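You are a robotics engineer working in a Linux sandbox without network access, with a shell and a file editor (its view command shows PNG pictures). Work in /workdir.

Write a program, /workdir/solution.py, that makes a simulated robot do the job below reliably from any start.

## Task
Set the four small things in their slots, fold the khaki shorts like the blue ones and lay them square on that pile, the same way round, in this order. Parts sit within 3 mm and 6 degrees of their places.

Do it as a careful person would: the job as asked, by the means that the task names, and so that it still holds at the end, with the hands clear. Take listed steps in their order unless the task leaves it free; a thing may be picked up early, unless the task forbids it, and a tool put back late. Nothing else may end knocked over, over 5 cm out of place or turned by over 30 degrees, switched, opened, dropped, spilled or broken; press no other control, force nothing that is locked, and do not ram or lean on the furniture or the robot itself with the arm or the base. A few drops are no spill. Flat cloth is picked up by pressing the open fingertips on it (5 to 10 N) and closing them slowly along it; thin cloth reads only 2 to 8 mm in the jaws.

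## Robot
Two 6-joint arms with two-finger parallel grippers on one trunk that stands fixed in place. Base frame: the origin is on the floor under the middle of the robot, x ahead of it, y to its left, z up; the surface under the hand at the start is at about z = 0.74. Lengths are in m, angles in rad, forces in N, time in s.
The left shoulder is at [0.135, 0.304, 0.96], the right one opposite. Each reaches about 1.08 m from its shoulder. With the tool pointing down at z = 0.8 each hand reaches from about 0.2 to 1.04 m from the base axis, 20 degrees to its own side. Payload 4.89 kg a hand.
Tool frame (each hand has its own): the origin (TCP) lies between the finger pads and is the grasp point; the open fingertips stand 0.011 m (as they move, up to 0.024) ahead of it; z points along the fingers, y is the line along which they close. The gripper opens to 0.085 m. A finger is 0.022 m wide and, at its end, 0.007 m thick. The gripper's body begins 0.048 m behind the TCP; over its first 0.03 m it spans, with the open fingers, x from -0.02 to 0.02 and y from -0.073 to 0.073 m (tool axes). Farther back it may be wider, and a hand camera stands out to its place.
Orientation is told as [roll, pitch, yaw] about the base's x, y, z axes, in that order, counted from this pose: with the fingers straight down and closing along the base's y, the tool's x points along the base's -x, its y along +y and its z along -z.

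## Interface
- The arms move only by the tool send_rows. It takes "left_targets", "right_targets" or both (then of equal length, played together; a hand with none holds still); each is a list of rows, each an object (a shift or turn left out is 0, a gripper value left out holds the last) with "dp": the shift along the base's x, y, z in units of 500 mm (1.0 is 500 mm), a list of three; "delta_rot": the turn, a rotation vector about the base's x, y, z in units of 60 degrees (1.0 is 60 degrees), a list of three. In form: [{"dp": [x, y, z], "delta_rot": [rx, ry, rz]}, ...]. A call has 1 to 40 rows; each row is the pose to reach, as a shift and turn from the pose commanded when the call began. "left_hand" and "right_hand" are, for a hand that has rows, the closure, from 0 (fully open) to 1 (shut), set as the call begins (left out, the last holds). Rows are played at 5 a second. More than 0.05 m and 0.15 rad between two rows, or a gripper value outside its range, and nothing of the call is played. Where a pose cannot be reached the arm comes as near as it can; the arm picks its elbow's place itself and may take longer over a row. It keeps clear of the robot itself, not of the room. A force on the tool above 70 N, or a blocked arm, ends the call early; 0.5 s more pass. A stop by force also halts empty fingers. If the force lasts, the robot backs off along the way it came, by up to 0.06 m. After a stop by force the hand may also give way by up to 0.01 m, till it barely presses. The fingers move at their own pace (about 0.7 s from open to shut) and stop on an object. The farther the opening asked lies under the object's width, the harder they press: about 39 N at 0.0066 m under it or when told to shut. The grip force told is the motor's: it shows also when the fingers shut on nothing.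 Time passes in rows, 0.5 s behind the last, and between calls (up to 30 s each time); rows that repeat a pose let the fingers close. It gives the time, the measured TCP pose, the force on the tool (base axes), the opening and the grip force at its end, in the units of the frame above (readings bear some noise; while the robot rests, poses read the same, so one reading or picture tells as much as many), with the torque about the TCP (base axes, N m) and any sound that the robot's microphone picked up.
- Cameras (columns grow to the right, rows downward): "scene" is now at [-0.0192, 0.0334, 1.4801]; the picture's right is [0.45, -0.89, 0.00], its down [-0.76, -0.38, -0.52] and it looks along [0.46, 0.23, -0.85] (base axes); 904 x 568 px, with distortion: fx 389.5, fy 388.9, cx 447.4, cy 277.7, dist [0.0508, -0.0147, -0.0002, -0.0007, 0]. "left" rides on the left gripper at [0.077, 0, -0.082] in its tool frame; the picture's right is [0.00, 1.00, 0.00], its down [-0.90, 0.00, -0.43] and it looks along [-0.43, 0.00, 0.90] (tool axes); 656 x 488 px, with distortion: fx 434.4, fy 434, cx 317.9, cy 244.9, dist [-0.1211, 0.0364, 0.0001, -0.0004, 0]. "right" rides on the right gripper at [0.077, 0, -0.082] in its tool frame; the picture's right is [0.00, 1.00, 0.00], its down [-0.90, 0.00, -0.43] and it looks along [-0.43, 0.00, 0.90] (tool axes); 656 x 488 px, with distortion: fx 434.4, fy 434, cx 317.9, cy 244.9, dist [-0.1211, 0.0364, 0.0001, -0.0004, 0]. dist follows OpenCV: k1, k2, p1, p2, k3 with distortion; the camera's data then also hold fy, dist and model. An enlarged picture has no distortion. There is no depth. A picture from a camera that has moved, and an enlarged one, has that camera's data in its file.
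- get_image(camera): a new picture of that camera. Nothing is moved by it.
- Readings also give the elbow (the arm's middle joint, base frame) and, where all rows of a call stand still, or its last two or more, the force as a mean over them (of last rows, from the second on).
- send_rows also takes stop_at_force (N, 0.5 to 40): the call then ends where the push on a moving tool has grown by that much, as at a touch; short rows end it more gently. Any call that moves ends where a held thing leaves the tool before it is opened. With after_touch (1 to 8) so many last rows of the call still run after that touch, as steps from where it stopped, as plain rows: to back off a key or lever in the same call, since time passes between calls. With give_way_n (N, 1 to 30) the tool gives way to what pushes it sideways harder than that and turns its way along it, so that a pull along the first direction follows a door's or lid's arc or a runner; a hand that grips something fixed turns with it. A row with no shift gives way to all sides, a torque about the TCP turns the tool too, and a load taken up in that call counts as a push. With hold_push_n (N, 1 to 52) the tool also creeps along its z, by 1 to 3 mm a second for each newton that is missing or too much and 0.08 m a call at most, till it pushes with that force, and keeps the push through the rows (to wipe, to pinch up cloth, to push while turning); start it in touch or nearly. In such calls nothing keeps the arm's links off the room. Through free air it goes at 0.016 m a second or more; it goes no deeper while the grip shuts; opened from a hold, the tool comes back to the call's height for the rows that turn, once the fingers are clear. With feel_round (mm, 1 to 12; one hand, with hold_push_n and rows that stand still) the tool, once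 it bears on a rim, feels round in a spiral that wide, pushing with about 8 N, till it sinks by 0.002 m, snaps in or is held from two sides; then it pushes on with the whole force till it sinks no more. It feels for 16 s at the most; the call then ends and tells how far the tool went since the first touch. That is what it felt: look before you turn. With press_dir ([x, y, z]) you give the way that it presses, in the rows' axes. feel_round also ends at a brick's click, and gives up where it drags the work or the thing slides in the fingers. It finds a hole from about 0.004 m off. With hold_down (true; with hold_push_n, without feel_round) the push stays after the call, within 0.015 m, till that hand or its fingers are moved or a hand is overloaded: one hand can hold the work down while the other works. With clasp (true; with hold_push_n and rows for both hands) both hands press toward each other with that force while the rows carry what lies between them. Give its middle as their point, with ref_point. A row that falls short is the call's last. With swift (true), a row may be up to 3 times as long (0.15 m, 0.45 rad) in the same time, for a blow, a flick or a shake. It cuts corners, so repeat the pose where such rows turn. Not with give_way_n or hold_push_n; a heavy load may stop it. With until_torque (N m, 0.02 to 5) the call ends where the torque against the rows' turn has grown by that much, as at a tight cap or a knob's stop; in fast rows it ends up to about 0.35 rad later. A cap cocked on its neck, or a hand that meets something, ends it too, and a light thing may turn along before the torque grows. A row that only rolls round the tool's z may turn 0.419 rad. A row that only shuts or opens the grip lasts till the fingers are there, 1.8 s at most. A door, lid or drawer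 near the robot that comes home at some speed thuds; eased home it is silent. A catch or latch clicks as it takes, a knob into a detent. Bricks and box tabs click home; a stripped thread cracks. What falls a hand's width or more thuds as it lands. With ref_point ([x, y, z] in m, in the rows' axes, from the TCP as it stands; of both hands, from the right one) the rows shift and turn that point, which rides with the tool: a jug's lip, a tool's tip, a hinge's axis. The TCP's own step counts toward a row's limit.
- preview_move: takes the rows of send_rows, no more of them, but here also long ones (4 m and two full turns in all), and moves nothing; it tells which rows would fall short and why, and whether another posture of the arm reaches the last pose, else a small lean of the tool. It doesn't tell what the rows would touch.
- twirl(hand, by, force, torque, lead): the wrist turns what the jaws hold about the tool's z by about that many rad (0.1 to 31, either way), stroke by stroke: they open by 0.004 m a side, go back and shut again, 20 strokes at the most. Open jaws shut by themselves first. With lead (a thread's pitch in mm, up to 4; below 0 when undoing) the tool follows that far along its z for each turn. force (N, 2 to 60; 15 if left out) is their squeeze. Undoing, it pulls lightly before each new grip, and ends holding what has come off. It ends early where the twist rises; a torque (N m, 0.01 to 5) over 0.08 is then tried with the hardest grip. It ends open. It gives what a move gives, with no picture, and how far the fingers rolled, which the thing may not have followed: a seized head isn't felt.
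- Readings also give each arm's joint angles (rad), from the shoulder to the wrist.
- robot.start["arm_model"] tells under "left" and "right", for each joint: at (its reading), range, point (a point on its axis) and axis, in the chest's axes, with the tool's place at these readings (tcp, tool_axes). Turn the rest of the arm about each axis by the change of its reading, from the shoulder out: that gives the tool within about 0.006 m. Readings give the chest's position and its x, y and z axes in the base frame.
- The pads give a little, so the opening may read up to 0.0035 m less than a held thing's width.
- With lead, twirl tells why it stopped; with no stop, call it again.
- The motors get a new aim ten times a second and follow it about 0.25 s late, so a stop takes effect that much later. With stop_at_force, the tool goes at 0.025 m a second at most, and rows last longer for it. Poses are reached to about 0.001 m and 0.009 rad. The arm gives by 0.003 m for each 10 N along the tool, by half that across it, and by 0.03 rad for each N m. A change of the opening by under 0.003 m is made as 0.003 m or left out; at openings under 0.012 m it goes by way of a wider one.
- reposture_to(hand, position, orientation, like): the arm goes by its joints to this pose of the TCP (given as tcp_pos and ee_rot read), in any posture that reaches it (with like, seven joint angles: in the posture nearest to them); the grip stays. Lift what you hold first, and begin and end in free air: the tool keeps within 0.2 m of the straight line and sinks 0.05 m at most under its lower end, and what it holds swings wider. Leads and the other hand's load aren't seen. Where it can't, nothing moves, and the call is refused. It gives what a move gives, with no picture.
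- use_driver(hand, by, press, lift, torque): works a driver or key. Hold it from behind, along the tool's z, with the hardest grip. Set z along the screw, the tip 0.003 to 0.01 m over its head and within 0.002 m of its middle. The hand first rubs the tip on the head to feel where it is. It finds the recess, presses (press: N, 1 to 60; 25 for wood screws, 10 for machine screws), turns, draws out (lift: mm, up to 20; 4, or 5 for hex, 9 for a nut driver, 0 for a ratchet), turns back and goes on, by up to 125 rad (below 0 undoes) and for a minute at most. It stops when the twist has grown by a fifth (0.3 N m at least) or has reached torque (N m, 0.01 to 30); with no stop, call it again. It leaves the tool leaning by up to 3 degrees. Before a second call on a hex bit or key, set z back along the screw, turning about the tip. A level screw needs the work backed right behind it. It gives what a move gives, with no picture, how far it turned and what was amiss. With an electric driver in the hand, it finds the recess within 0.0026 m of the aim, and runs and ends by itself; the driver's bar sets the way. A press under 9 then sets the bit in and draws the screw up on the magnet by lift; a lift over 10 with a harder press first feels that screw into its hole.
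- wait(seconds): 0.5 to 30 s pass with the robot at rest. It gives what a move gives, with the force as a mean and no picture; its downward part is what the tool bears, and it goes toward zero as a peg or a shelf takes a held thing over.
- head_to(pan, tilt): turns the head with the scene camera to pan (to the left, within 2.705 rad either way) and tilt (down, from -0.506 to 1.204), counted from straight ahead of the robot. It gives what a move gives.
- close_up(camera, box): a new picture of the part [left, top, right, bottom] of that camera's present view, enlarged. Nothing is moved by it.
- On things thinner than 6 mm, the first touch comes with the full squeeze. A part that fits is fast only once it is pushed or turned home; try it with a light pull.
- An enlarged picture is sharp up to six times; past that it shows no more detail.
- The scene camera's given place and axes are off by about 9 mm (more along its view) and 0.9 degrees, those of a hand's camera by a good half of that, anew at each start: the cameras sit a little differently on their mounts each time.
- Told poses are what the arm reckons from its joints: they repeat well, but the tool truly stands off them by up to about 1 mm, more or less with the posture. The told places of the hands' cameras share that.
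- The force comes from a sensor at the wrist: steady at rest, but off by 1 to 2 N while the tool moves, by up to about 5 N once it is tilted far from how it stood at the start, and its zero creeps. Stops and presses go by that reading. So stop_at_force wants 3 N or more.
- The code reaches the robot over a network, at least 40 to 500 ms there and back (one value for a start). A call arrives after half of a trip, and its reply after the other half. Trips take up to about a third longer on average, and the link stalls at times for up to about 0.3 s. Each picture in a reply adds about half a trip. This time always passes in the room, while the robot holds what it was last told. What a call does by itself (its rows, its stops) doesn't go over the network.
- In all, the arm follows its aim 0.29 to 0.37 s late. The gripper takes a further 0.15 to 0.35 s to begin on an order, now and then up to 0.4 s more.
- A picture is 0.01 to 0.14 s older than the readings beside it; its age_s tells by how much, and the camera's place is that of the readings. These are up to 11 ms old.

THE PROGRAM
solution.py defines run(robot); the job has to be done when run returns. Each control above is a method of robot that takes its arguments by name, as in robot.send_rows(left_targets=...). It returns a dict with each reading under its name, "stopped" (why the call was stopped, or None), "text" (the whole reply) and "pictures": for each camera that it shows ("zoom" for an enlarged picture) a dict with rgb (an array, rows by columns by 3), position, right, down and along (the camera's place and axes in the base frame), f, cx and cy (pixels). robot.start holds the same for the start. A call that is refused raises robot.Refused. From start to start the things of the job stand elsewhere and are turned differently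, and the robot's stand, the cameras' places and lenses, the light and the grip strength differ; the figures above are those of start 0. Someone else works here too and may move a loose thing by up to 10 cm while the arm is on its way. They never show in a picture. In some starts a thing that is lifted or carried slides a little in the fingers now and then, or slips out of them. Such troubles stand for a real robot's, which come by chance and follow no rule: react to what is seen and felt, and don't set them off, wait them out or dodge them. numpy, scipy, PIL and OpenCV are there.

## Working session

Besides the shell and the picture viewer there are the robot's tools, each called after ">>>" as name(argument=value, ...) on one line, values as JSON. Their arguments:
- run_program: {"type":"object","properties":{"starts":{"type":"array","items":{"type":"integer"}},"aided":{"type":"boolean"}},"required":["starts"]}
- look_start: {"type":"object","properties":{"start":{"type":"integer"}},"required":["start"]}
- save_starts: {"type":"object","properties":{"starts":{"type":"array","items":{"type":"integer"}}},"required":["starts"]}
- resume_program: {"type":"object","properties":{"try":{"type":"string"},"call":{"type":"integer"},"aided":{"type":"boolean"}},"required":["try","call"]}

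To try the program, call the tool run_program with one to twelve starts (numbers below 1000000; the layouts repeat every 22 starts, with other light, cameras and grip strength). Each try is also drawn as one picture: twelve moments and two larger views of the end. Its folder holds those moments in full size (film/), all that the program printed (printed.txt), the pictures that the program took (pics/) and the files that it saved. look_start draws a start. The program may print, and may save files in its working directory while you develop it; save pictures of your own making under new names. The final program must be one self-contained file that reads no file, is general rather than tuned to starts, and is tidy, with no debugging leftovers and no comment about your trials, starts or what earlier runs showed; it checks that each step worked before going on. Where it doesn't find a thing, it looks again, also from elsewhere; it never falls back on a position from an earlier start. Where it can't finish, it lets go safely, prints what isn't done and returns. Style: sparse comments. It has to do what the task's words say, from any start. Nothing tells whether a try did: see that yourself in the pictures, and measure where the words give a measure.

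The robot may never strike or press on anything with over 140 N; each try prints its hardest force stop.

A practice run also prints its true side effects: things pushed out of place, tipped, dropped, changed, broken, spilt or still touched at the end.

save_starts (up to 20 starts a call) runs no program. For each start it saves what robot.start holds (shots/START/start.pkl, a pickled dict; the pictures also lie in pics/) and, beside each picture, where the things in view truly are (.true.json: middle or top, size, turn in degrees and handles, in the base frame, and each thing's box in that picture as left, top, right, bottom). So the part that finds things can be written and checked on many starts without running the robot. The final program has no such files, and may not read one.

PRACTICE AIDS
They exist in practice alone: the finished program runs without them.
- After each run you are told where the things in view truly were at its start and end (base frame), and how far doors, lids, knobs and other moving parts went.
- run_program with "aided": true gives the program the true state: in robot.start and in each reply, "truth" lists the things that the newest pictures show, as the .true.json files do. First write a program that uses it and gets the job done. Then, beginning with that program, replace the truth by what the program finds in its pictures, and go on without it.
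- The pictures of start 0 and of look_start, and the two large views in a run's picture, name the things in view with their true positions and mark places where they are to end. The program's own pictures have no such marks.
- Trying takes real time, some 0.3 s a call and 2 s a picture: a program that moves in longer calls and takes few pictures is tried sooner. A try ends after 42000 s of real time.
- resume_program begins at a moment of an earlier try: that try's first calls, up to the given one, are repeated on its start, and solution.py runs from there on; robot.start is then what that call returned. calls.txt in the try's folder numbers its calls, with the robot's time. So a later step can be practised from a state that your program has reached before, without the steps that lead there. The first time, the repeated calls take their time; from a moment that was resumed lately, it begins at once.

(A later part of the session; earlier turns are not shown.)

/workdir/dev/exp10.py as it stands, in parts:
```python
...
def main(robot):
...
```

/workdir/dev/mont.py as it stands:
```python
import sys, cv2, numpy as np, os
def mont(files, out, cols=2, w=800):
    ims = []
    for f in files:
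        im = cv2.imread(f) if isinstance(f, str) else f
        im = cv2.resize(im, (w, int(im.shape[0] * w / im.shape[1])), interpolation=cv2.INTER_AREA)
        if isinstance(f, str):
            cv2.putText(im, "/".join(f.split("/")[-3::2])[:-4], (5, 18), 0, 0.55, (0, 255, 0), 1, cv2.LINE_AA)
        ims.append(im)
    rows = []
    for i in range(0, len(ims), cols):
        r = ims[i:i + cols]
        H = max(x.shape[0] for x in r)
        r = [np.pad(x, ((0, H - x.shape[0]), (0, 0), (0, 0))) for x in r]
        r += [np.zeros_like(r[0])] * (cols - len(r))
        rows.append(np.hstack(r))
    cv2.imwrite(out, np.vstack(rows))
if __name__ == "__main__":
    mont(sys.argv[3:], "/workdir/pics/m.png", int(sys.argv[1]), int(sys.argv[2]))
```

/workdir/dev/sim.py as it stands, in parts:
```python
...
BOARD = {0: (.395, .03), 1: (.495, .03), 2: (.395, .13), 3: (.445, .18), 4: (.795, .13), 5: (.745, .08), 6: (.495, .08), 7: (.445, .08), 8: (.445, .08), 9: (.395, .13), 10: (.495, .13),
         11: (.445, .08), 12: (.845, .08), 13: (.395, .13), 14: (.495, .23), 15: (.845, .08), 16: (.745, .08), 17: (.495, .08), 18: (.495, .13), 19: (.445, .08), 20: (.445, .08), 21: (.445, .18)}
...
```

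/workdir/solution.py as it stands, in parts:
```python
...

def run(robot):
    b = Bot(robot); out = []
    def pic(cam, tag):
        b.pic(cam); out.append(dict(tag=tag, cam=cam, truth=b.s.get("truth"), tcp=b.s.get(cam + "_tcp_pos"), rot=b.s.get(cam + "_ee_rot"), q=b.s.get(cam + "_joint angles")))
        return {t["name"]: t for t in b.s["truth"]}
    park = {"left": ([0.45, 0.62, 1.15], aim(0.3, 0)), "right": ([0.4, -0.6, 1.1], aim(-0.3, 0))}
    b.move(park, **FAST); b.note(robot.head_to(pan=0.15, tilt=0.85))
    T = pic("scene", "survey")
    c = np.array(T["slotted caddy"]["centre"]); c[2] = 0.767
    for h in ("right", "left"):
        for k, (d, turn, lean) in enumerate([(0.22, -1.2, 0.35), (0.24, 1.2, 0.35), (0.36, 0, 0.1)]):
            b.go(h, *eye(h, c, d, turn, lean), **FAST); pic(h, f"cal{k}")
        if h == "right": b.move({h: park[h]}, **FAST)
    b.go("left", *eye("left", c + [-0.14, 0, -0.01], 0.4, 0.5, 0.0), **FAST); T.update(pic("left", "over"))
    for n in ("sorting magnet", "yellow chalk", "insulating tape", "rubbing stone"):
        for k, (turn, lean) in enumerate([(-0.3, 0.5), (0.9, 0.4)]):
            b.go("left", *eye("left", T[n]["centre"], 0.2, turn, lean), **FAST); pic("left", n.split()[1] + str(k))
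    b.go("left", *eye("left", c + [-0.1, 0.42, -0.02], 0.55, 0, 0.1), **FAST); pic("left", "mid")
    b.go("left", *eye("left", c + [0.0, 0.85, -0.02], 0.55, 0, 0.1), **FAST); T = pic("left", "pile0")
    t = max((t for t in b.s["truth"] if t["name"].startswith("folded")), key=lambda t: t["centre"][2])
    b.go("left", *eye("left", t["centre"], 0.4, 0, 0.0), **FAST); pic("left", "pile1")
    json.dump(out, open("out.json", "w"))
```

>>> run_program(starts=[0,1,2,3,4,5,6,7,8,9,10], aided=true)

```text
start 0: the program crashed; ended at 4 s after 3 calls; force stops 0; side effects: none; picture: runs/010_start0/film.png
truly, at the start (base frame, m): sorting magnet middle [0.279, -0.094, 0.757], turned -13.0 degrees; yellow chalk middle [0.361, 0.138, 0.761], turned 65.0 degrees; insulating tape middle [0.283, -0.015, 0.761], turned -90.0 degrees; rubbing stone middle [0.353, -0.047, 0.762], turned 94.0 degrees; khaki work shorts middle [0.359, 0.504, 0.775], its own corners (two of the hem, then the upper outer ends) [[0.407, 0.49, 0.741], [0.4, 0.611, 0.741], [0.291, 0.62, 0.744], [0.267, 0.472, 0.743]], the middle of its top edge [0.338, 0.576, 0.741], 17% lying open; slotted caddy middle [0.473, 0.03, 0.759], turned -90.0 degrees; small board middle [0.395, 0.03, 0.746], turned -90.0 degrees
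truly, at the end (base frame, m): sorting magnet middle [0.279, -0.094, 0.757], turned -13.0 degrees; yellow chalk middle [0.361, 0.138, 0.761], turned 65.0 degrees; insulating tape middle [0.283, -0.015, 0.761], turned -90.0 degrees; rubbing stone middle [0.353, -0.047, 0.762], turned 94.0 degrees; khaki work shorts middle [0.359, 0.504, 0.775], its own corners (two of the hem, then the upper outer ends) [[0.407, 0.49, 0.741], [0.4, 0.611, 0.741], [0.291, 0.62, 0.744], [0.267, 0.472, 0.743]], the middle of its top edge [0.338, 0.576, 0.741], 17% lying open
Traceback (most recent call last):
  File "solution.py", line 21, in run
    c = np.array(T["slotted caddy"]["centre"]); c[2] = 0.767
                 ~^^^^^^^^^^^^^^^^^
KeyError: 'slotted caddy'

start 1: the program crashed; ended at 4 s after 3 calls; force stops 0; side effects: none; picture: runs/010_start1/film.png
truly, at the start (base frame, m): sorting magnet middle [0.459, -0.03, 0.762], turned -78.0 degrees; yellow chalk middle [0.512, 0.16, 0.749], turned -175.0 degrees; insulating tape middle [0.387, -0.066, 0.761], turned 30.0 degrees; rubbing stone middle [0.396, 0.067, 0.762], turned 42.0 degrees; khaki work shorts middle [0.459, 0.504, 0.775], its own corners (two of the hem, then the upper outer ends) [[0.507, 0.49, 0.741], [0.5, 0.611, 0.741], [0.391, 0.62, 0.744], [0.367, 0.472, 0.743]], the middle of its top edge [0.438, 0.576, 0.741], 17% lying open; slotted caddy middle [0.573, 0.03, 0.759], turned -90.0 degrees; small board middle [0.495, 0.03, 0.746], turned -90.0 degrees
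truly, at the end (base frame, m): sorting magnet middle [0.459, -0.03, 0.762], turned -78.0 degrees; yellow chalk middle [0.512, 0.16, 0.749], turned -175.0 degrees; insulating tape middle [0.387, -0.066, 0.761], turned 30.0 degrees; rubbing stone middle [0.396, 0.067, 0.762], turned 42.0 degrees; khaki work shorts middle [0.459, 0.504, 0.775], its own corners (two of the hem, then the upper outer ends) [[0.507, 0.49, 0.741], [0.5, 0.611, 0.741], [0.391, 0.62, 0.744], [0.367, 0.472, 0.743]], the middle of its top edge [0.438, 0.576, 0.741], 17% lying open
Traceback (most recent call last):
  File "solution.py", line 21, in run
    c = np.array(T["slotted caddy"]["centre"]); c[2] = 0.767
                 ~^^^^^^^^^^^^^^^^^
KeyError: 'slotted caddy'

start 2: the program crashed; ended at 4 s after 3 calls; force stops 0; side effects: none; picture: runs/010_start2/film.png
truly, at the start (base frame, m): sorting magnet middle [0.358, 0.008, 0.758], turned 102.0 degrees; yellow chalk middle [0.337, 0.255, 0.757], turned 130.0 degrees; insulating tape middle [0.25, 0.029, 0.759], turned 82.0 degrees; rubbing stone middle [0.291, 0.135, 0.762], turned -146.0 degrees; khaki work shorts middle [0.359, 0.604, 0.775], its own corners (two of the hem, then the upper outer ends) [[0.407, 0.59, 0.741], [0.4, 0.711, 0.741], [0.291, 0.72, 0.744], [0.267, 0.572, 0.743]], the middle of its top edge [0.338, 0.676, 0.741], 17% lying open; slotted caddy middle [0.473, 0.13, 0.759], turned -90.0 degrees; small board middle [0.395, 0.13, 0.746], turned -90.0 degrees
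truly, at the end (base frame, m): sorting magnet middle [0.358, 0.008, 0.758], turned 102.0 degrees; yellow chalk middle [0.337, 0.255, 0.757], turned 130.0 degrees; insulating tape middle [0.25, 0.029, 0.759], turned 82.0 degrees; rubbing stone middle [0.291, 0.135, 0.762], turned -146.0 degrees; khaki work shorts middle [0.359, 0.604, 0.775], its own corners (two of the hem, then the upper outer ends) [[0.407, 0.59, 0.741], [0.4, 0.711, 0.741], [0.291, 0.72, 0.744], [0.267, 0.572, 0.743]], the middle of its top edge [0.338, 0.676, 0.741], 17% lying open
Traceback (most recent call last):
  File "solution.py", line 21, in run
    c = np.array(T["slotted caddy"]["centre"]); c[2] = 0.767
                 ~^^^^^^^^^^^^^^^^^
KeyError: 'slotted caddy'

start 3: the program crashed; ended at 4 s after 3 calls; force stops 0; side effects: none; picture: runs/010_start3/film.png
truly, at the start (base frame, m): sorting magnet middle [0.41, 0.152, 0.762], turned 125.0 degrees; yellow chalk middle [0.422, 0.277, 0.761], turned 52.0 degrees; insulating tape middle [0.325, 0.076, 0.761], turned -66.0 degrees; rubbing stone middle [0.322, 0.254, 0.762], turned 99.0 degrees; khaki work shorts middle [0.409, 0.654, 0.775], its own corners (two of the hem, then the upper outer ends) [[0.457, 0.64, 0.741], [0.45, 0.761, 0.741], [0.341, 0.77, 0.744], [0.317, 0.622, 0.743]], the middle of its top edge [0.388, 0.726, 0.741], 17% lying open; slotted caddy middle [0.523, 0.18, 0.759], turned -90.0 degrees; small board middle [0.445, 0.18, 0.746], turned -90.0 degrees
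truly, at the end (base frame, m): sorting magnet middle [0.41, 0.152, 0.762], turned 125.0 degrees; yellow chalk middle [0.422, 0.277, 0.761], turned 52.0 degrees; insulating tape middle [0.325, 0.076, 0.761], turned -66.0 degrees; rubbing stone middle [0.322, 0.254, 0.762], turned 99.0 degrees; khaki work shorts middle [0.409, 0.654, 0.775], its own corners (two of the hem, then the upper outer ends) [[0.457, 0.64, 0.741], [0.45, 0.761, 0.741], [0.341, 0.77, 0.744], [0.317, 0.622, 0.743]], the middle of its top edge [0.388, 0.726, 0.741], 17% lying open
Traceback (most recent call last):
  File "solution.py", line 21, in run
    c = np.array(T["slotted caddy"]["centre"]); c[2] = 0.767
                 ~^^^^^^^^^^^^^^^^^
KeyError: 'slotted caddy'

start 4: the program crashed; ended at 4 s after 3 calls; force stops 0; side effects: none; picture: runs/010_start4/film.png
truly, at the start (base frame, m): sorting magnet middle [0.652, 0.243, 0.758], turned -126.0 degrees; yellow chalk middle [0.624, 0.159, 0.749], turned 99.0 degrees; insulating tape middle [0.683, 0.085, 0.761], turned -90.0 degrees; rubbing stone middle [0.753, 0.25, 0.759], turned 154.0 degrees; khaki work shorts middle [0.789, -0.128, 0.775], its own corners (two of the hem, then the upper outer ends) [[0.78, -0.177, 0.741], [0.901, -0.158, 0.741], [0.899, -0.049, 0.744], [0.749, -0.039, 0.743]], the middle of its top edge [0.859, -0.1, 0.741], 18% lying open
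truly, at the end (base frame, m): sorting magnet middle [0.652, 0.243, 0.758], turned -126.0 degrees; yellow chalk middle [0.624, 0.159, 0.749], turned 99.0 degrees; insulating tape middle [0.683, 0.085, 0.761], turned -90.0 degrees; rubbing stone middle [0.753, 0.25, 0.759], turned 154.0 degrees; khaki work shorts middle [0.789, -0.128, 0.775], its own corners (two of the hem, then the upper outer ends) [[0.78, -0.177, 0.741], [0.901, -0.158, 0.741], [0.899, -0.049, 0.744], [0.749, -0.039, 0.743]], the middle of its top edge [0.859, -0.1, 0.741], 18% lying open
Traceback (most recent call last):
  File "solution.py", line 21, in run
    c = np.array(T["slotted caddy"]["centre"]); c[2] = 0.767
                 ~^^^^^^^^^^^^^^^^^
KeyError: 'slotted caddy'

start 5: the program crashed; ended at 4 s after 3 calls; force stops 0; side effects: none; picture: runs/010_start5/film.png
truly, at the start (base frame, m): sorting magnet middle [0.626, -0.039, 0.757], turned 54.0 degrees; yellow chalk middle [0.726, 0.145, 0.761], turned -99.0 degrees; insulating tape middle [0.633, 0.035, 0.761], turned -90.0 degrees; rubbing stone middle [0.611, 0.13, 0.762], turned -24.0 degrees; khaki work shorts middle [0.709, 0.554, 0.775], its own corners (two of the hem, then the upper outer ends) [[0.757, 0.54, 0.741], [0.749, 0.661, 0.741], [0.641, 0.671, 0.744], [0.617, 0.522, 0.743]], the middle of its top edge [0.687, 0.626, 0.741], 17% lying open; small board middle [0.745, 0.08, 0.746], turned -90.0 degrees; slotted caddy middle [0.823, 0.08, 0.759], turned -90.0 degrees
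truly, at the end (base frame, m): sorting magnet middle [0.626, -0.039, 0.757], turned 54.0 degrees; yellow chalk middle [0.726, 0.145, 0.761], turned -99.0 degrees; insulating tape middle [0.633, 0.035, 0.761], turned -90.0 degrees; rubbing stone middle [0.611, 0.13, 0.762], turned -24.0 degrees; khaki work shorts middle [0.709, 0.554, 0.775], its own corners (two of the hem, then the upper outer ends) [[0.757, 0.54, 0.741], [0.749, 0.661, 0.741], [0.641, 0.671, 0.744], [0.617, 0.522, 0.743]], the middle of its top edge [0.687, 0.626, 0.741], 17% lying open
Traceback (most recent call last):
  File "solution.py", line 21, in run
    c = np.array(T["slotted caddy"]["centre"]); c[2] = 0.767
                 ~^^^^^^^^^^^^^^^^^
KeyError: 'slotted caddy'

start 6: the program crashed; ended at 5 s after 3 calls; force stops 0; side effects: none; picture: runs/010_start6/film.png
truly, at the start (base frame, m): sorting magnet middle [0.404, 0.103, 0.762], turned -172.0 degrees; yellow chalk middle [0.443, 0.2, 0.758], turned 84.0 degrees; insulating tape middle [0.397, -0.02, 0.761], turned -170.0 degrees; rubbing stone middle [0.373, 0.161, 0.762], turned 154.0 degrees; khaki work shorts middle [0.461, 0.596, 0.775], its own corners (two of the hem, then the upper outer ends) [[0.413, 0.61, 0.741], [0.42, 0.489, 0.741], [0.529, 0.48, 0.744], [0.553, 0.628, 0.743]], the middle of its top edge [0.482, 0.524, 0.741], 17% lying open; slotted caddy middle [0.573, 0.08, 0.759], turned -90.0 degrees; small board middle [0.495, 0.08, 0.746], turned -90.0 degrees
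truly, at the end (base frame, m): sorting magnet middle [0.404, 0.103, 0.762], turned -172.0 degrees; yellow chalk middle [0.443, 0.2, 0.758], turned 84.0 degrees; insulating tape middle [0.397, -0.02, 0.761], turned -170.0 degrees; rubbing stone middle [0.373, 0.161, 0.762], turned 154.0 degrees; khaki work shorts middle [0.461, 0.596, 0.775], its own corners (two of the hem, then the upper outer ends) [[0.413, 0.61, 0.741], [0.42, 0.489, 0.741], [0.529, 0.48, 0.744], [0.553, 0.628, 0.743]], the middle of its top edge [0.482, 0.524, 0.741], 17% lying open
Traceback (most recent call last):
  File "solution.py", line 21, in run
    c = np.array(T["slotted caddy"]["centre"]); c[2] = 0.767
                 ~^^^^^^^^^^^^^^^^^
KeyError: 'slotted caddy'

start 7: the program crashed; ended at 5 s after 3 calls; force stops 0; side effects: none; picture: runs/010_start7/film.png
truly, at the start (base frame, m): sorting magnet middle [0.326, 0.054, 0.762], turned 11.0 degrees; yellow chalk middle [0.428, 0.104, 0.761], turned -73.0 degrees; insulating tape middle [0.322, -0.014, 0.761], turned -107.0 degrees; rubbing stone middle [0.309, 0.162, 0.762], turned -3.0 degrees; khaki work shorts middle [0.409, 0.554, 0.775], its own corners (two of the hem, then the upper outer ends) [[0.457, 0.54, 0.741], [0.45, 0.661, 0.741], [0.341, 0.67, 0.744], [0.317, 0.522, 0.743]], the middle of its top edge [0.388, 0.626, 0.741], 17% lying open; slotted caddy middle [0.523, 0.08, 0.759], turned -90.0 degrees; small board middle [0.445, 0.08, 0.746], turned -90.0 degrees
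truly, at the end (base frame, m): sorting magnet middle [0.326, 0.054, 0.762], turned 11.0 degrees; yellow chalk middle [0.428, 0.104, 0.761], turned -73.0 degrees; insulating tape middle [0.322, -0.014, 0.761], turned -107.0 degrees; rubbing stone middle [0.309, 0.162, 0.762], turned -3.0 degrees; khaki work shorts middle [0.409, 0.554, 0.775], its own corners (two of the hem, then the upper outer ends) [[0.457, 0.54, 0.741], [0.45, 0.661, 0.741], [0.341, 0.67, 0.744], [0.317, 0.522, 0.743]], the middle of its top edge [0.388, 0.626, 0.741], 17% lying open
Traceback (most recent call last):
  File "solution.py", line 21, in run
    c = np.array(T["slotted caddy"]["centre"]); c[2] = 0.767
                 ~^^^^^^^^^^^^^^^^^
KeyError: 'slotted caddy'

start 8: the program crashed; ended at 5 s after 3 calls; force stops 0; side effects: none; picture: runs/010_start8/film.png
truly, at the start (base frame, m): sorting magnet middle [0.326, 0.186, 0.762], turned -167.0 degrees; yellow chalk middle [0.43, 0.176, 0.761], turned -81.0 degrees; insulating tape middle [0.303, 0.074, 0.761], turned 113.0 degrees; rubbing stone middle [0.304, -0.045, 0.755], turned -10.0 degrees; khaki work shorts middle [0.409, 0.554, 0.775], its own corners (two of the hem, then the upper outer ends) [[0.457, 0.54, 0.741], [0.45, 0.661, 0.741], [0.341, 0.67, 0.744], [0.317, 0.522, 0.743]], the middle of its top edge [0.388, 0.626, 0.741], 17% lying open; slotted caddy middle [0.523, 0.08, 0.759], turned -90.0 degrees; small board middle [0.445, 0.08, 0.746], turned -90.0 degrees
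truly, at the end (base frame, m): sorting magnet middle [0.326, 0.186, 0.762], turned -167.0 degrees; yellow chalk middle [0.43, 0.176, 0.761], turned -81.0 degrees; insulating tape middle [0.303, 0.074, 0.761], turned 113.0 degrees; rubbing stone middle [0.304, -0.045, 0.755], turned -10.0 degrees; khaki work shorts middle [0.409, 0.554, 0.775], its own corners (two of the hem, then the upper outer ends) [[0.457, 0.54, 0.741], [0.45, 0.661, 0.741], [0.341, 0.67, 0.744], [0.317, 0.522, 0.743]], the middle of its top edge [0.388, 0.626, 0.741], 17% lying open
Traceback (most recent call last):
  File "solution.py", line 21, in run
    c = np.array(T["slotted caddy"]["centre"]); c[2] = 0.767
                 ~^^^^^^^^^^^^^^^^^
KeyError: 'slotted caddy'

start 9: the program crashed; ended at 3 s after 3 calls; force stops 0; side effects: none; picture: runs/010_start9/film.png
truly, at the start (base frame, m): sorting magnet middle [0.368, 0.03, 0.762], turned 116.0 degrees; yellow chalk middle [0.366, 0.207, 0.761], turned 127.0 degrees; insulating tape middle [0.243, 0.035, 0.759], turned 103.0 degrees; rubbing stone middle [0.268, 0.216, 0.762], turned -131.0 degrees; khaki work shorts middle [0.322, -0.149, 0.775], its own corners (two of the hem, then the upper outer ends) [[0.31, -0.198, 0.741], [0.431, -0.188, 0.741], [0.438, -0.079, 0.744], [0.289, -0.058, 0.743]], the middle of its top edge [0.394, -0.127, 0.741], 18% lying open; slotted caddy middle [0.473, 0.13, 0.759], turned -90.0 degrees; small board middle [0.395, 0.13, 0.746], turned -90.0 degrees
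truly, at the end (base frame, m): sorting magnet middle [0.368, 0.03, 0.762], turned 116.0 degrees; yellow chalk middle [0.366, 0.207, 0.761], turned 127.0 degrees; insulating tape middle [0.243, 0.035, 0.759], turned 103.0 degrees; rubbing stone middle [0.268, 0.216, 0.762], turned -131.0 degrees; khaki work shorts middle [0.322, -0.149, 0.775], its own corners (two of the hem, then the upper outer ends) [[0.31, -0.198, 0.741], [0.431, -0.188, 0.741], [0.438, -0.079, 0.744], [0.289, -0.058, 0.743]], the middle of its top edge [0.394, -0.127, 0.741], 18% lying open
Traceback (most recent call last):
  File "solution.py", line 21, in run
    c = np.array(T["slotted caddy"]["centre"]); c[2] = 0.767
                 ~^^^^^^^^^^^^^^^^^
KeyError: 'slotted caddy'

start 10: the program crashed; ended at 4 s after 3 calls; force stops 0; side effects: none; picture: runs/010_start10/film.png
truly, at the start (base frame, m): sorting magnet middle [0.467, 0.021, 0.762], turned -177.0 degrees; yellow chalk middle [0.459, 0.18, 0.761], turned -98.0 degrees; insulating tape middle [0.427, 0.093, 0.761], turned -18.0 degrees; rubbing stone middle [0.364, 0.267, 0.752], turned -180.0 degrees; khaki work shorts middle [0.459, 0.604, 0.775], its own corners (two of the hem, then the upper outer ends) [[0.507, 0.59, 0.741], [0.499, 0.711, 0.741], [0.391, 0.721, 0.744], [0.367, 0.572, 0.743]], the middle of its top edge [0.437, 0.676, 0.741], 17% lying open; small board middle [0.495, 0.13, 0.746], turned -90.0 degrees; slotted caddy middle [0.573, 0.13, 0.759], turned -90.0 degrees
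truly, at the end (base frame, m): sorting magnet middle [0.467, 0.021, 0.762], turned -177.0 degrees; yellow chalk middle [0.459, 0.18, 0.761], turned -98.0 degrees; insulating tape middle [0.427, 0.093, 0.761], turned -18.0 degrees; rubbing stone middle [0.364, 0.267, 0.752], turned -180.0 degrees; khaki work shorts middle [0.459, 0.604, 0.775], its own corners (two of the hem, then the upper outer ends) [[0.507, 0.59, 0.741], [0.499, 0.711, 0.741], [0.391, 0.721, 0.744], [0.367, 0.572, 0.743]], the middle of its top edge [0.437, 0.676, 0.741], 17% lying open
Traceback (most recent call last):
  File "solution.py", line 21, in run
    c = np.array(T["slotted caddy"]["centre"]); c[2] = 0.767
                 ~^^^^^^^^^^^^^^^^^
KeyError: 'slotted caddy'
```

```bash
cd /workdir; python3 dev/mont.py 2 640 runs/010_start{0,4,9,5}/pics/00[1-9]_scene.png; python3 - <<'E'
s=open('solution.py').read()
s=s.replace('def run(robot):\n','def run(robot):\n    try: main(robot)\n    except Exception as e: print(repr(e))\n\ndef main(robot):\n    from sim import BOARD\n    bx, by = BOARD[int(os.getcwd().split("start")[-1]) % 22]\n')
s=s.replace('c = np.array(T["slotted caddy"]["centre"]); c[2] = 0.767','c = np.array([bx + 0.078, by, 0.767])')
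s=s.replace('    from sim import BOARD\n','    BOARD = '+open('dev/sim.py').read().split('BOARD = ')[1].split('\nPILE')[0]+'\n')
s=s.replace('''    t = max((t for t in b.s["truth"] if t["name"].startswith("folded")), key=lambda t: t["centre"][2])''','''    json.dump(out, open("out.json", "w"))
    t = max((t for t in b.s["truth"] if t["name"].startswith("folded")), key=lambda t: t["centre"][2])''')
open('solution.py','w').write(s)
E
```

```text
(no output)
```

View /workdir/pics/m.png

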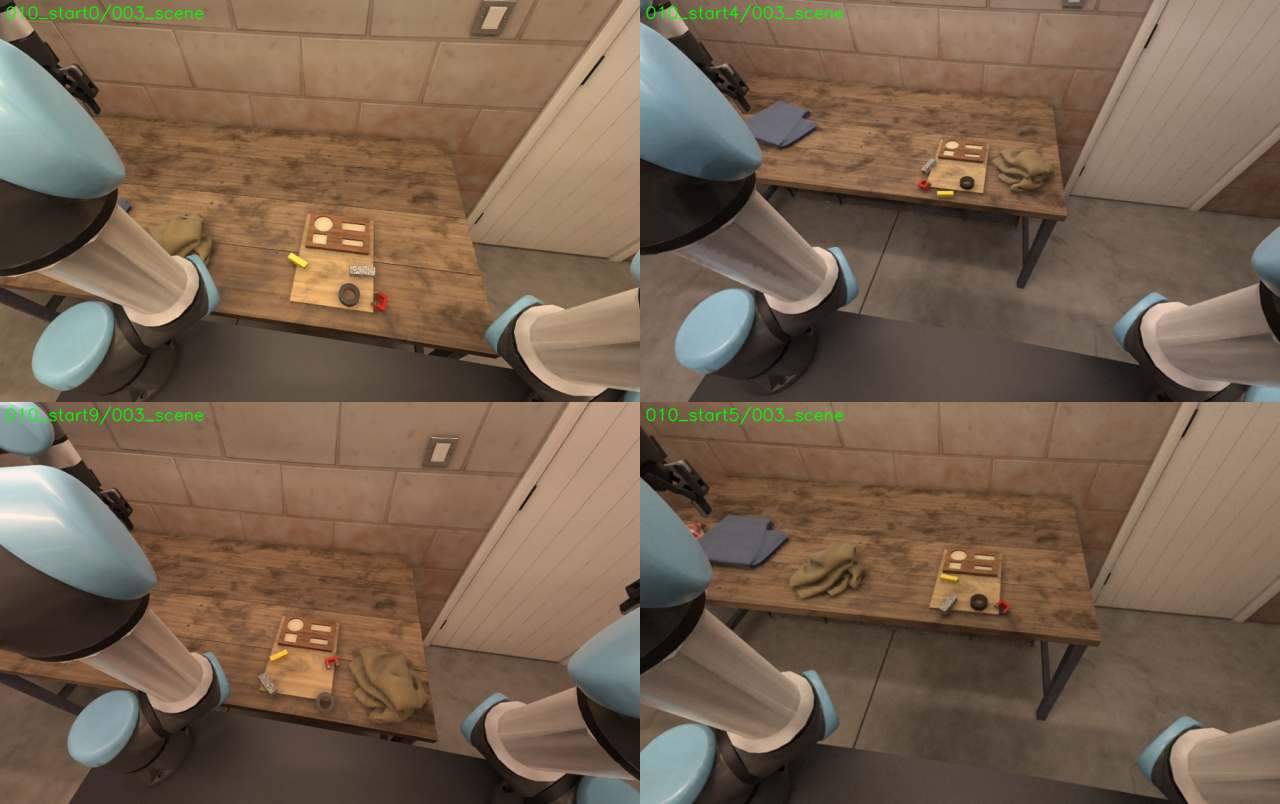

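>>> run_program(starts=[0,2,4,5,8,9,13,14,15,16,17,18], aided=true)

```text
start 0: the program ran to its end; ended at 49 s after 40 calls; force stops 0; side effects: none; picture: runs/011_start0/film.png
truly, at the start (base frame, m): sorting magnet middle [0.279, -0.094, 0.757], turned -13.0 degrees; yellow chalk middle [0.361, 0.138, 0.761], turned 65.0 degrees; insulating tape middle [0.283, -0.015, 0.761], turned -90.0 degrees; rubbing stone middle [0.353, -0.047, 0.762], turned 94.0 degrees; khaki work shorts middle [0.359, 0.504, 0.775], its own corners (two of the hem, then the upper outer ends) [[0.407, 0.49, 0.741], [0.4, 0.611, 0.741], [0.291, 0.62, 0.744], [0.267, 0.472, 0.743]], the middle of its top edge [0.338, 0.576, 0.741], 17% lying open; slotted caddy middle [0.473, 0.03, 0.759], turned -90.0 degrees; small board middle [0.395, 0.03, 0.746], turned -90.0 degrees
truly, at the end (base frame, m): sorting magnet middle [0.279, -0.094, 0.757], turned -13.0 degrees; yellow chalk middle [0.361, 0.138, 0.761], turned 65.0 degrees; insulating tape middle [0.283, -0.015, 0.761], turned -90.0 degrees; rubbing stone middle [0.353, -0.047, 0.762], turned 94.0 degrees; khaki work shorts middle [0.359, 0.504, 0.775], its own corners (two of the hem, then the upper outer ends) [[0.407, 0.49, 0.741], [0.4, 0.611, 0.741], [0.291, 0.62, 0.744], [0.267, 0.472, 0.743]], the middle of its top edge [0.338, 0.576, 0.741], 17% lying open; folded work shorts middle [0.44, 0.884, 0.764], turned -86.0 degrees; folded work shorts middle [0.433, 0.884, 0.748], turned -89.0 degrees; towel middle [0.423, 1.2, 0.76], its own corners [[0.353, 1.242, 0.741], [0.311, 1.148, 0.756], [0.568, 1.159, 0.741], [0.519, 1.288, 0.741]], 28% lying open

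start 2: the program ran to its end; ended at 48 s after 40 calls; force stops 0; side effects: none; picture: runs/011_start2/film.png
truly, at the start (base frame, m): sorting magnet middle [0.358, 0.008, 0.758], turned 102.0 degrees; yellow chalk middle [0.337, 0.255, 0.757], turned 130.0 degrees; insulating tape middle [0.25, 0.029, 0.759], turned 82.0 degrees; rubbing stone middle [0.291, 0.135, 0.762], turned -146.0 degrees; khaki work shorts middle [0.359, 0.604, 0.775], its own corners (two of the hem, then the upper outer ends) [[0.407, 0.59, 0.741], [0.4, 0.711, 0.741], [0.291, 0.72, 0.744], [0.267, 0.572, 0.743]], the middle of its top edge [0.338, 0.676, 0.741], 17% lying open; slotted caddy middle [0.473, 0.13, 0.759], turned -90.0 degrees; small board middle [0.395, 0.13, 0.746], turned -90.0 degrees
truly, at the end (base frame, m): sorting magnet middle [0.358, 0.008, 0.758], turned 102.0 degrees; yellow chalk middle [0.337, 0.255, 0.757], turned 130.0 degrees; insulating tape middle [0.25, 0.029, 0.759], turned 82.0 degrees; rubbing stone middle [0.291, 0.135, 0.762], turned -146.0 degrees; khaki work shorts middle [0.359, 0.604, 0.775], its own corners (two of the hem, then the upper outer ends) [[0.407, 0.59, 0.741], [0.4, 0.711, 0.741], [0.291, 0.72, 0.744], [0.267, 0.572, 0.743]], the middle of its top edge [0.338, 0.676, 0.741], 17% lying open; folded work shorts middle [0.455, 1.0, 0.764], turned -91.0 degrees; folded work shorts middle [0.447, 1.0, 0.748], turned -94.0 degrees; towel middle [0.423, 1.3, 0.76], its own corners [[0.353, 1.342, 0.741], [0.311, 1.248, 0.756], [0.568, 1.259, 0.741], [0.519, 1.388, 0.741]], 28% lying open

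start 4: the program ran to its end; ended at 50 s after 38 calls; force stops 0; side effects: none; picture: runs/011_start4/film.png
truly, at the start (base frame, m): sorting magnet middle [0.652, 0.243, 0.758], turned -126.0 degrees; yellow chalk middle [0.624, 0.159, 0.749], turned 99.0 degrees; insulating tape middle [0.683, 0.085, 0.761], turned -90.0 degrees; rubbing stone middle [0.753, 0.25, 0.759], turned 154.0 degrees; khaki work shorts middle [0.789, -0.128, 0.775], its own corners (two of the hem, then the upper outer ends) [[0.78, -0.177, 0.741], [0.901, -0.158, 0.741], [0.899, -0.049, 0.744], [0.749, -0.039, 0.743]], the middle of its top edge [0.859, -0.1, 0.741], 18% lying open
truly, at the end (base frame, m): sorting magnet middle [0.652, 0.243, 0.758], turned -126.0 degrees; yellow chalk middle [0.624, 0.159, 0.749], turned 99.0 degrees; insulating tape middle [0.683, 0.085, 0.761], turned -90.0 degrees; rubbing stone middle [0.753, 0.25, 0.759], turned 154.0 degrees; khaki work shorts middle [0.789, -0.128, 0.775], its own corners (two of the hem, then the upper outer ends) [[0.78, -0.177, 0.741], [0.901, -0.158, 0.741], [0.899, -0.049, 0.744], [0.749, -0.039, 0.743]], the middle of its top edge [0.859, -0.1, 0.741], 18% lying open
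ValueError('max() iterable argument is empty')

start 5: the program ran to its end; ended at 39 s after 40 calls; force stops 0; side effects: none; picture: runs/011_start5/film.png
truly, at the start (base frame, m): sorting magnet middle [0.626, -0.039, 0.757], turned 54.0 degrees; yellow chalk middle [0.726, 0.145, 0.761], turned -99.0 degrees; insulating tape middle [0.633, 0.035, 0.761], turned -90.0 degrees; rubbing stone middle [0.611, 0.13, 0.762], turned -24.0 degrees; khaki work shorts middle [0.709, 0.554, 0.775], its own corners (two of the hem, then the upper outer ends) [[0.757, 0.54, 0.741], [0.749, 0.661, 0.741], [0.641, 0.671, 0.744], [0.617, 0.522, 0.743]], the middle of its top edge [0.687, 0.626, 0.741], 17% lying open; small board middle [0.745, 0.08, 0.746], turned -90.0 degrees; slotted caddy middle [0.823, 0.08, 0.759], turned -90.0 degrees
truly, at the end (base frame, m): sorting magnet middle [0.626, -0.039, 0.757], turned 54.0 degrees; yellow chalk middle [0.726, 0.145, 0.761], turned -99.0 degrees; insulating tape middle [0.633, 0.035, 0.761], turned -90.0 degrees; rubbing stone middle [0.611, 0.13, 0.762], turned -24.0 degrees; khaki work shorts middle [0.709, 0.554, 0.775], its own corners (two of the hem, then the upper outer ends) [[0.757, 0.54, 0.741], [0.749, 0.661, 0.741], [0.641, 0.671, 0.744], [0.617, 0.522, 0.743]], the middle of its top edge [0.687, 0.626, 0.741], 17% lying open; folded work shorts middle [0.838, 0.965, 0.764], turned -91.0 degrees; folded work shorts middle [0.829, 0.965, 0.748], turned -94.0 degrees; towel middle [0.772, 1.25, 0.76], its own corners [[0.703, 1.293, 0.741], [0.66, 1.198, 0.756], [0.917, 1.209, 0.741], [0.869, 1.339, 0.741]], 28% lying open

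start 8: the program ran to its end; ended at 45 s after 40 calls; force stops 0; side effects: none; picture: runs/011_start8/film.png
truly, at the start (base frame, m): sorting magnet middle [0.326, 0.186, 0.762], turned -167.0 degrees; yellow chalk middle [0.43, 0.176, 0.761], turned -81.0 degrees; insulating tape middle [0.303, 0.074, 0.761], turned 113.0 degrees; rubbing stone middle [0.304, -0.045, 0.755], turned -10.0 degrees; khaki work shorts middle [0.409, 0.554, 0.775], its own corners (two of the hem, then the upper outer ends) [[0.457, 0.54, 0.741], [0.45, 0.661, 0.741], [0.341, 0.67, 0.744], [0.317, 0.522, 0.743]], the middle of its top edge [0.388, 0.626, 0.741], 17% lying open; slotted caddy middle [0.523, 0.08, 0.759], turned -90.0 degrees; small board middle [0.445, 0.08, 0.746], turned -90.0 degrees
truly, at the end (base frame, m): sorting magnet middle [0.326, 0.186, 0.762], turned -167.0 degrees; yellow chalk middle [0.43, 0.176, 0.761], turned -81.0 degrees; insulating tape middle [0.303, 0.074, 0.761], turned 113.0 degrees; rubbing stone middle [0.304, -0.045, 0.755], turned -10.0 degrees; khaki work shorts middle [0.409, 0.554, 0.775], its own corners (two of the hem, then the upper outer ends) [[0.457, 0.54, 0.741], [0.45, 0.661, 0.741], [0.341, 0.67, 0.744], [0.317, 0.522, 0.743]], the middle of its top edge [0.388, 0.626, 0.741], 17% lying open; folded work shorts middle [0.473, 0.945, 0.764], turned -93.0 degrees; folded work shorts middle [0.464, 0.947, 0.748], turned -95.0 degrees; towel middle [0.473, 1.25, 0.76], its own corners [[0.403, 1.292, 0.741], [0.361, 1.198, 0.756], [0.618, 1.209, 0.741], [0.569, 1.338, 0.741]], 28% lying open

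start 9: the program ran to its end; ended at 37 s after 40 calls; force stops 0; side effects: none; picture: runs/011_start9/film.png
truly, at the start (base frame, m): sorting magnet middle [0.368, 0.03, 0.762], turned 116.0 degrees; yellow chalk middle [0.366, 0.207, 0.761], turned 127.0 degrees; insulating tape middle [0.243, 0.035, 0.759], turned 103.0 degrees; rubbing stone middle [0.268, 0.216, 0.762], turned -131.0 degrees; khaki work shorts middle [0.322, -0.149, 0.775], its own corners (two of the hem, then the upper outer ends) [[0.31, -0.198, 0.741], [0.431, -0.188, 0.741], [0.438, -0.079, 0.744], [0.289, -0.058, 0.743]], the middle of its top edge [0.394, -0.127, 0.741], 18% lying open; slotted caddy middle [0.473, 0.13, 0.759], turned -90.0 degrees; small board middle [0.395, 0.13, 0.746], turned -90.0 degrees
truly, at the end (base frame, m): sorting magnet middle [0.368, 0.03, 0.762], turned 116.0 degrees; yellow chalk middle [0.366, 0.207, 0.761], turned 127.0 degrees; insulating tape middle [0.243, 0.035, 0.759], turned 103.0 degrees; rubbing stone middle [0.268, 0.216, 0.762], turned -131.0 degrees; khaki work shorts middle [0.322, -0.149, 0.775], its own corners (two of the hem, then the upper outer ends) [[0.31, -0.198, 0.741], [0.431, -0.188, 0.741], [0.438, -0.079, 0.744], [0.289, -0.058, 0.743]], the middle of its top edge [0.394, -0.127, 0.741], 18% lying open; folded work shorts middle [0.408, 0.981, 0.764], turned -90.0 degrees; folded work shorts middle [0.399, 0.979, 0.748], turned -92.0 degrees; towel middle [0.423, 1.3, 0.76], its own corners [[0.353, 1.342, 0.741], [0.311, 1.248, 0.756], [0.568, 1.259, 0.741], [0.519, 1.388, 0.741]], 28% lying open

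start 13: the program ran to its end; ended at 45 s after 40 calls; force stops 0; side effects: none; picture: runs/011_start13/film.png
truly, at the start (base frame, m): sorting magnet middle [0.369, 0.015, 0.761], turned 46.0 degrees; yellow chalk middle [0.359, 0.18, 0.761], turned -98.0 degrees; insulating tape middle [0.283, 0.085, 0.761], turned -90.0 degrees; rubbing stone middle [0.251, 0.173, 0.762], turned -125.0 degrees; khaki work shorts middle [0.359, 0.604, 0.775], its own corners (two of the hem, then the upper outer ends) [[0.407, 0.59, 0.741], [0.4, 0.711, 0.741], [0.291, 0.72, 0.744], [0.267, 0.572, 0.743]], the middle of its top edge [0.338, 0.676, 0.741], 17% lying open; slotted caddy middle [0.473, 0.13, 0.759], turned -90.0 degrees; small board middle [0.395, 0.13, 0.746], turned -90.0 degrees
truly, at the end (base frame, m): sorting magnet middle [0.369, 0.015, 0.761], turned 46.0 degrees; yellow chalk middle [0.359, 0.18, 0.761], turned -98.0 degrees; insulating tape middle [0.283, 0.085, 0.761], turned -90.0 degrees; rubbing stone middle [0.251, 0.173, 0.762], turned -125.0 degrees; khaki work shorts middle [0.359, 0.604, 0.775], its own corners (two of the hem, then the upper outer ends) [[0.407, 0.59, 0.741], [0.4, 0.711, 0.741], [0.291, 0.72, 0.744], [0.267, 0.572, 0.743]], the middle of its top edge [0.338, 0.676, 0.741], 17% lying open; folded work shorts middle [0.456, 0.994, 0.764], turned -91.0 degrees; folded work shorts middle [0.447, 0.994, 0.748], turned -93.0 degrees; towel middle [0.423, 1.3, 0.76], its own corners [[0.353, 1.342, 0.741], [0.311, 1.248, 0.756], [0.568, 1.259, 0.741], [0.519, 1.388, 0.741]], 28% lying open

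start 14: the program ran to its end; ended at 40 s after 40 calls; force stops 0; side effects: none; picture: runs/011_start14/film.png
truly, at the start (base frame, m): sorting magnet middle [0.447, 0.353, 0.757], turned -14.0 degrees; yellow chalk middle [0.393, 0.252, 0.761], turned 15.0 degrees; insulating tape middle [0.444, 0.134, 0.761], turned -164.0 degrees; rubbing stone middle [0.361, 0.353, 0.759], turned -137.0 degrees; khaki work shorts middle [0.459, 0.704, 0.775], its own corners (two of the hem, then the upper outer ends) [[0.507, 0.69, 0.741], [0.5, 0.811, 0.741], [0.391, 0.82, 0.744], [0.367, 0.672, 0.743]], the middle of its top edge [0.438, 0.776, 0.741], 17% lying open; slotted caddy middle [0.573, 0.23, 0.759], turned -90.0 degrees; small board middle [0.495, 0.23, 0.746], turned -90.0 degrees
truly, at the end (base frame, m): sorting magnet middle [0.447, 0.353, 0.757], turned -14.0 degrees; yellow chalk middle [0.393, 0.252, 0.761], turned 15.0 degrees; insulating tape middle [0.444, 0.134, 0.761], turned -164.0 degrees; rubbing stone middle [0.361, 0.353, 0.759], turned -137.0 degrees; khaki work shorts middle [0.459, 0.704, 0.775], its own corners (two of the hem, then the upper outer ends) [[0.507, 0.69, 0.741], [0.5, 0.811, 0.741], [0.391, 0.82, 0.744], [0.367, 0.672, 0.743]], the middle of its top edge [0.438, 0.776, 0.741], 17% lying open; folded work shorts middle [0.52, 1.113, 0.764], turned -93.0 degrees; folded work shorts middle [0.511, 1.116, 0.748], turned -96.0 degrees; towel middle [0.523, 1.4, 0.76], its own corners [[0.453, 1.442, 0.741], [0.411, 1.348, 0.756], [0.668, 1.359, 0.741], [0.619, 1.488, 0.741]], 28% lying open

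start 15: the program ran to its end; ended at 42 s after 40 calls; force stops 0; side effects: none; picture: runs/011_start15/film.png
truly, at the start (base frame, m): sorting magnet middle [0.755, 0.127, 0.762], turned -84.0 degrees; yellow chalk middle [0.809, 0.13, 0.761], turned -98.0 degrees; insulating tape middle [0.709, 0.031, 0.761], turned -36.0 degrees; rubbing stone middle [0.667, 0.145, 0.752], turned -85.0 degrees; khaki work shorts middle [0.798, -0.177, 0.775], its own corners (two of the hem, then the upper outer ends) [[0.783, -0.225, 0.741], [0.905, -0.221, 0.741], [0.917, -0.113, 0.744], [0.77, -0.084, 0.743]], the middle of its top edge [0.871, -0.158, 0.741], 17% lying open; small board middle [0.845, 0.08, 0.746], turned -90.0 degrees
truly, at the end (base frame, m): sorting magnet middle [0.755, 0.127, 0.762], turned -84.0 degrees; yellow chalk middle [0.809, 0.13, 0.761], turned -98.0 degrees; insulating tape middle [0.709, 0.031, 0.761], turned -36.0 degrees; rubbing stone middle [0.667, 0.145, 0.752], turned -85.0 degrees; khaki work shorts middle [0.798, -0.177, 0.775], its own corners (two of the hem, then the upper outer ends) [[0.783, -0.225, 0.741], [0.905, -0.221, 0.741], [0.917, -0.113, 0.744], [0.77, -0.084, 0.743]], the middle of its top edge [0.871, -0.158, 0.741], 17% lying open; folded work shorts middle [0.942, 0.934, 0.764], turned -107.0 degrees; folded work shorts middle [0.945, 0.946, 0.748], turned -110.0 degrees

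start 16: the program ran to its end; ended at 41 s after 40 calls; force stops 0; side effects: none; picture: runs/011_start16/film.png
truly, at the start (base frame, m): sorting magnet middle [0.64, 0.038, 0.762], turned -47.0 degrees; yellow chalk middle [0.616, 0.214, 0.749], turned 21.0 degrees; insulating tape middle [0.646, 0.115, 0.761], turned 69.0 degrees; rubbing stone middle [0.707, 0.214, 0.752], turned -5.0 degrees; khaki work shorts middle [0.697, -0.192, 0.775], its own corners (two of the hem, then the upper outer ends) [[0.688, -0.241, 0.741], [0.809, -0.222, 0.741], [0.807, -0.114, 0.744], [0.658, -0.103, 0.743]], the middle of its top edge [0.767, -0.164, 0.741], 18% lying open; small board middle [0.745, 0.08, 0.746], turned -90.0 degrees
truly, at the end (base frame, m): sorting magnet middle [0.64, 0.038, 0.762], turned -47.0 degrees; yellow chalk middle [0.616, 0.214, 0.749], turned 21.0 degrees; insulating tape middle [0.646, 0.115, 0.761], turned 69.0 degrees; rubbing stone middle [0.707, 0.214, 0.752], turned -5.0 degrees; khaki work shorts middle [0.697, -0.192, 0.775], its own corners (two of the hem, then the upper outer ends) [[0.688, -0.241, 0.741], [0.809, -0.222, 0.741], [0.807, -0.114, 0.744], [0.658, -0.103, 0.743]], the middle of its top edge [0.767, -0.164, 0.741], 18% lying open; folded work shorts middle [0.819, 0.931, 0.764], turned -96.0 degrees; folded work shorts middle [0.813, 0.938, 0.748], turned -99.0 degrees

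start 17: the program ran to its end; ended at 59 s after 40 calls; force stops 0; side effects: none; picture: runs/011_start17/film.png
truly, at the start (base frame, m): sorting magnet middle [0.392, -0.061, 0.756], turned -3.0 degrees; yellow chalk middle [0.461, 0.172, 0.761], turned -94.0 degrees; insulating tape middle [0.444, 0.079, 0.761], turned 126.0 degrees; rubbing stone middle [0.352, 0.164, 0.762], turned -18.0 degrees; khaki work shorts middle [0.461, 0.596, 0.775], its own corners (two of the hem, then the upper outer ends) [[0.413, 0.61, 0.741], [0.42, 0.489, 0.741], [0.529, 0.48, 0.744], [0.553, 0.628, 0.743]], the middle of its top edge [0.482, 0.524, 0.741], 17% lying open; slotted caddy middle [0.573, 0.08, 0.759], turned -90.0 degrees; small board middle [0.495, 0.08, 0.746], turned -90.0 degrees
truly, at the end (base frame, m): sorting magnet middle [0.392, -0.061, 0.756], turned -3.0 degrees; yellow chalk middle [0.461, 0.172, 0.761], turned -94.0 degrees; insulating tape middle [0.444, 0.079, 0.761], turned 126.0 degrees; rubbing stone middle [0.352, 0.164, 0.762], turned -18.0 degrees; khaki work shorts middle [0.461, 0.596, 0.775], its own corners (two of the hem, then the upper outer ends) [[0.413, 0.61, 0.741], [0.42, 0.489, 0.741], [0.529, 0.48, 0.744], [0.553, 0.628, 0.743]], the middle of its top edge [0.482, 0.524, 0.741], 17% lying open; folded work shorts middle [0.572, 0.93, 0.764], turned -88.0 degrees; folded work shorts middle [0.564, 0.928, 0.748], turned -91.0 degrees; towel middle [0.523, 1.25, 0.76], its own corners [[0.453, 1.292, 0.741], [0.411, 1.198, 0.756], [0.668, 1.209, 0.741], [0.619, 1.338, 0.741]], 28% lying open

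start 18: the program ran to its end; ended at 54 s after 40 calls; force stops 0; side effects: none; picture: runs/011_start18/film.png
truly, at the start (base frame, m): sorting magnet middle [0.48, 0.025, 0.762], turned -84.0 degrees; yellow chalk middle [0.327, 0.138, 0.749], turned -90.0 degrees; insulating tape middle [0.341, 0.034, 0.758], turned 1.0 degrees; rubbing stone middle [0.406, 0.139, 0.762], turned 169.0 degrees; khaki work shorts middle [0.459, 0.604, 0.775], its own corners (two of the hem, then the upper outer ends) [[0.507, 0.59, 0.741], [0.5, 0.711, 0.741], [0.391, 0.72, 0.744], [0.367, 0.572, 0.743]], the middle of its top edge [0.438, 0.676, 0.741], 17% lying open; slotted caddy middle [0.573, 0.13, 0.759], turned -90.0 degrees; small board middle [0.495, 0.13, 0.746], turned -90.0 degrees
truly, at the end (base frame, m): sorting magnet middle [0.48, 0.025, 0.762], turned -84.0 degrees; yellow chalk middle [0.327, 0.138, 0.749], turned -90.0 degrees; insulating tape middle [0.341, 0.034, 0.758], turned 1.0 degrees; rubbing stone middle [0.406, 0.139, 0.762], turned 169.0 degrees; khaki work shorts middle [0.459, 0.604, 0.775], its own corners (two of the hem, then the upper outer ends) [[0.507, 0.59, 0.741], [0.5, 0.711, 0.741], [0.391, 0.72, 0.744], [0.367, 0.572, 0.743]], the middle of its top edge [0.438, 0.676, 0.741], 17% lying open; folded work shorts middle [0.546, 0.997, 0.764], turned -95.0 degrees; folded work shorts middle [0.538, 1.004, 0.748], turned -98.0 degrees; towel middle [0.523, 1.3, 0.76], its own corners [[0.453, 1.342, 0.741], [0.411, 1.248, 0.756], [0.668, 1.259, 0.741], [0.619, 1.388, 0.741]], 28% lying open
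```

```bash
cd /workdir; ls runs/011_start0/pics | grep png | tr '\n' ' '; python3 dev/mont.py 4 400 $(ls runs/011_start15/pics/*.png | grep -v /000_ | tail -n +2)
```

```text
000_left.png 000_right.png 000_scene.png 003_scene.png 005_right.png 008_right.png 010_right.png 014_left.png 017_left.png 019_left.png 021_left.png 024_left.png 026_left.png 028_left.png 031_left.png 033_left.png 035_left.png 038_left.png 040_left.png 042_left.png 045_left.png 047_left.png 
```

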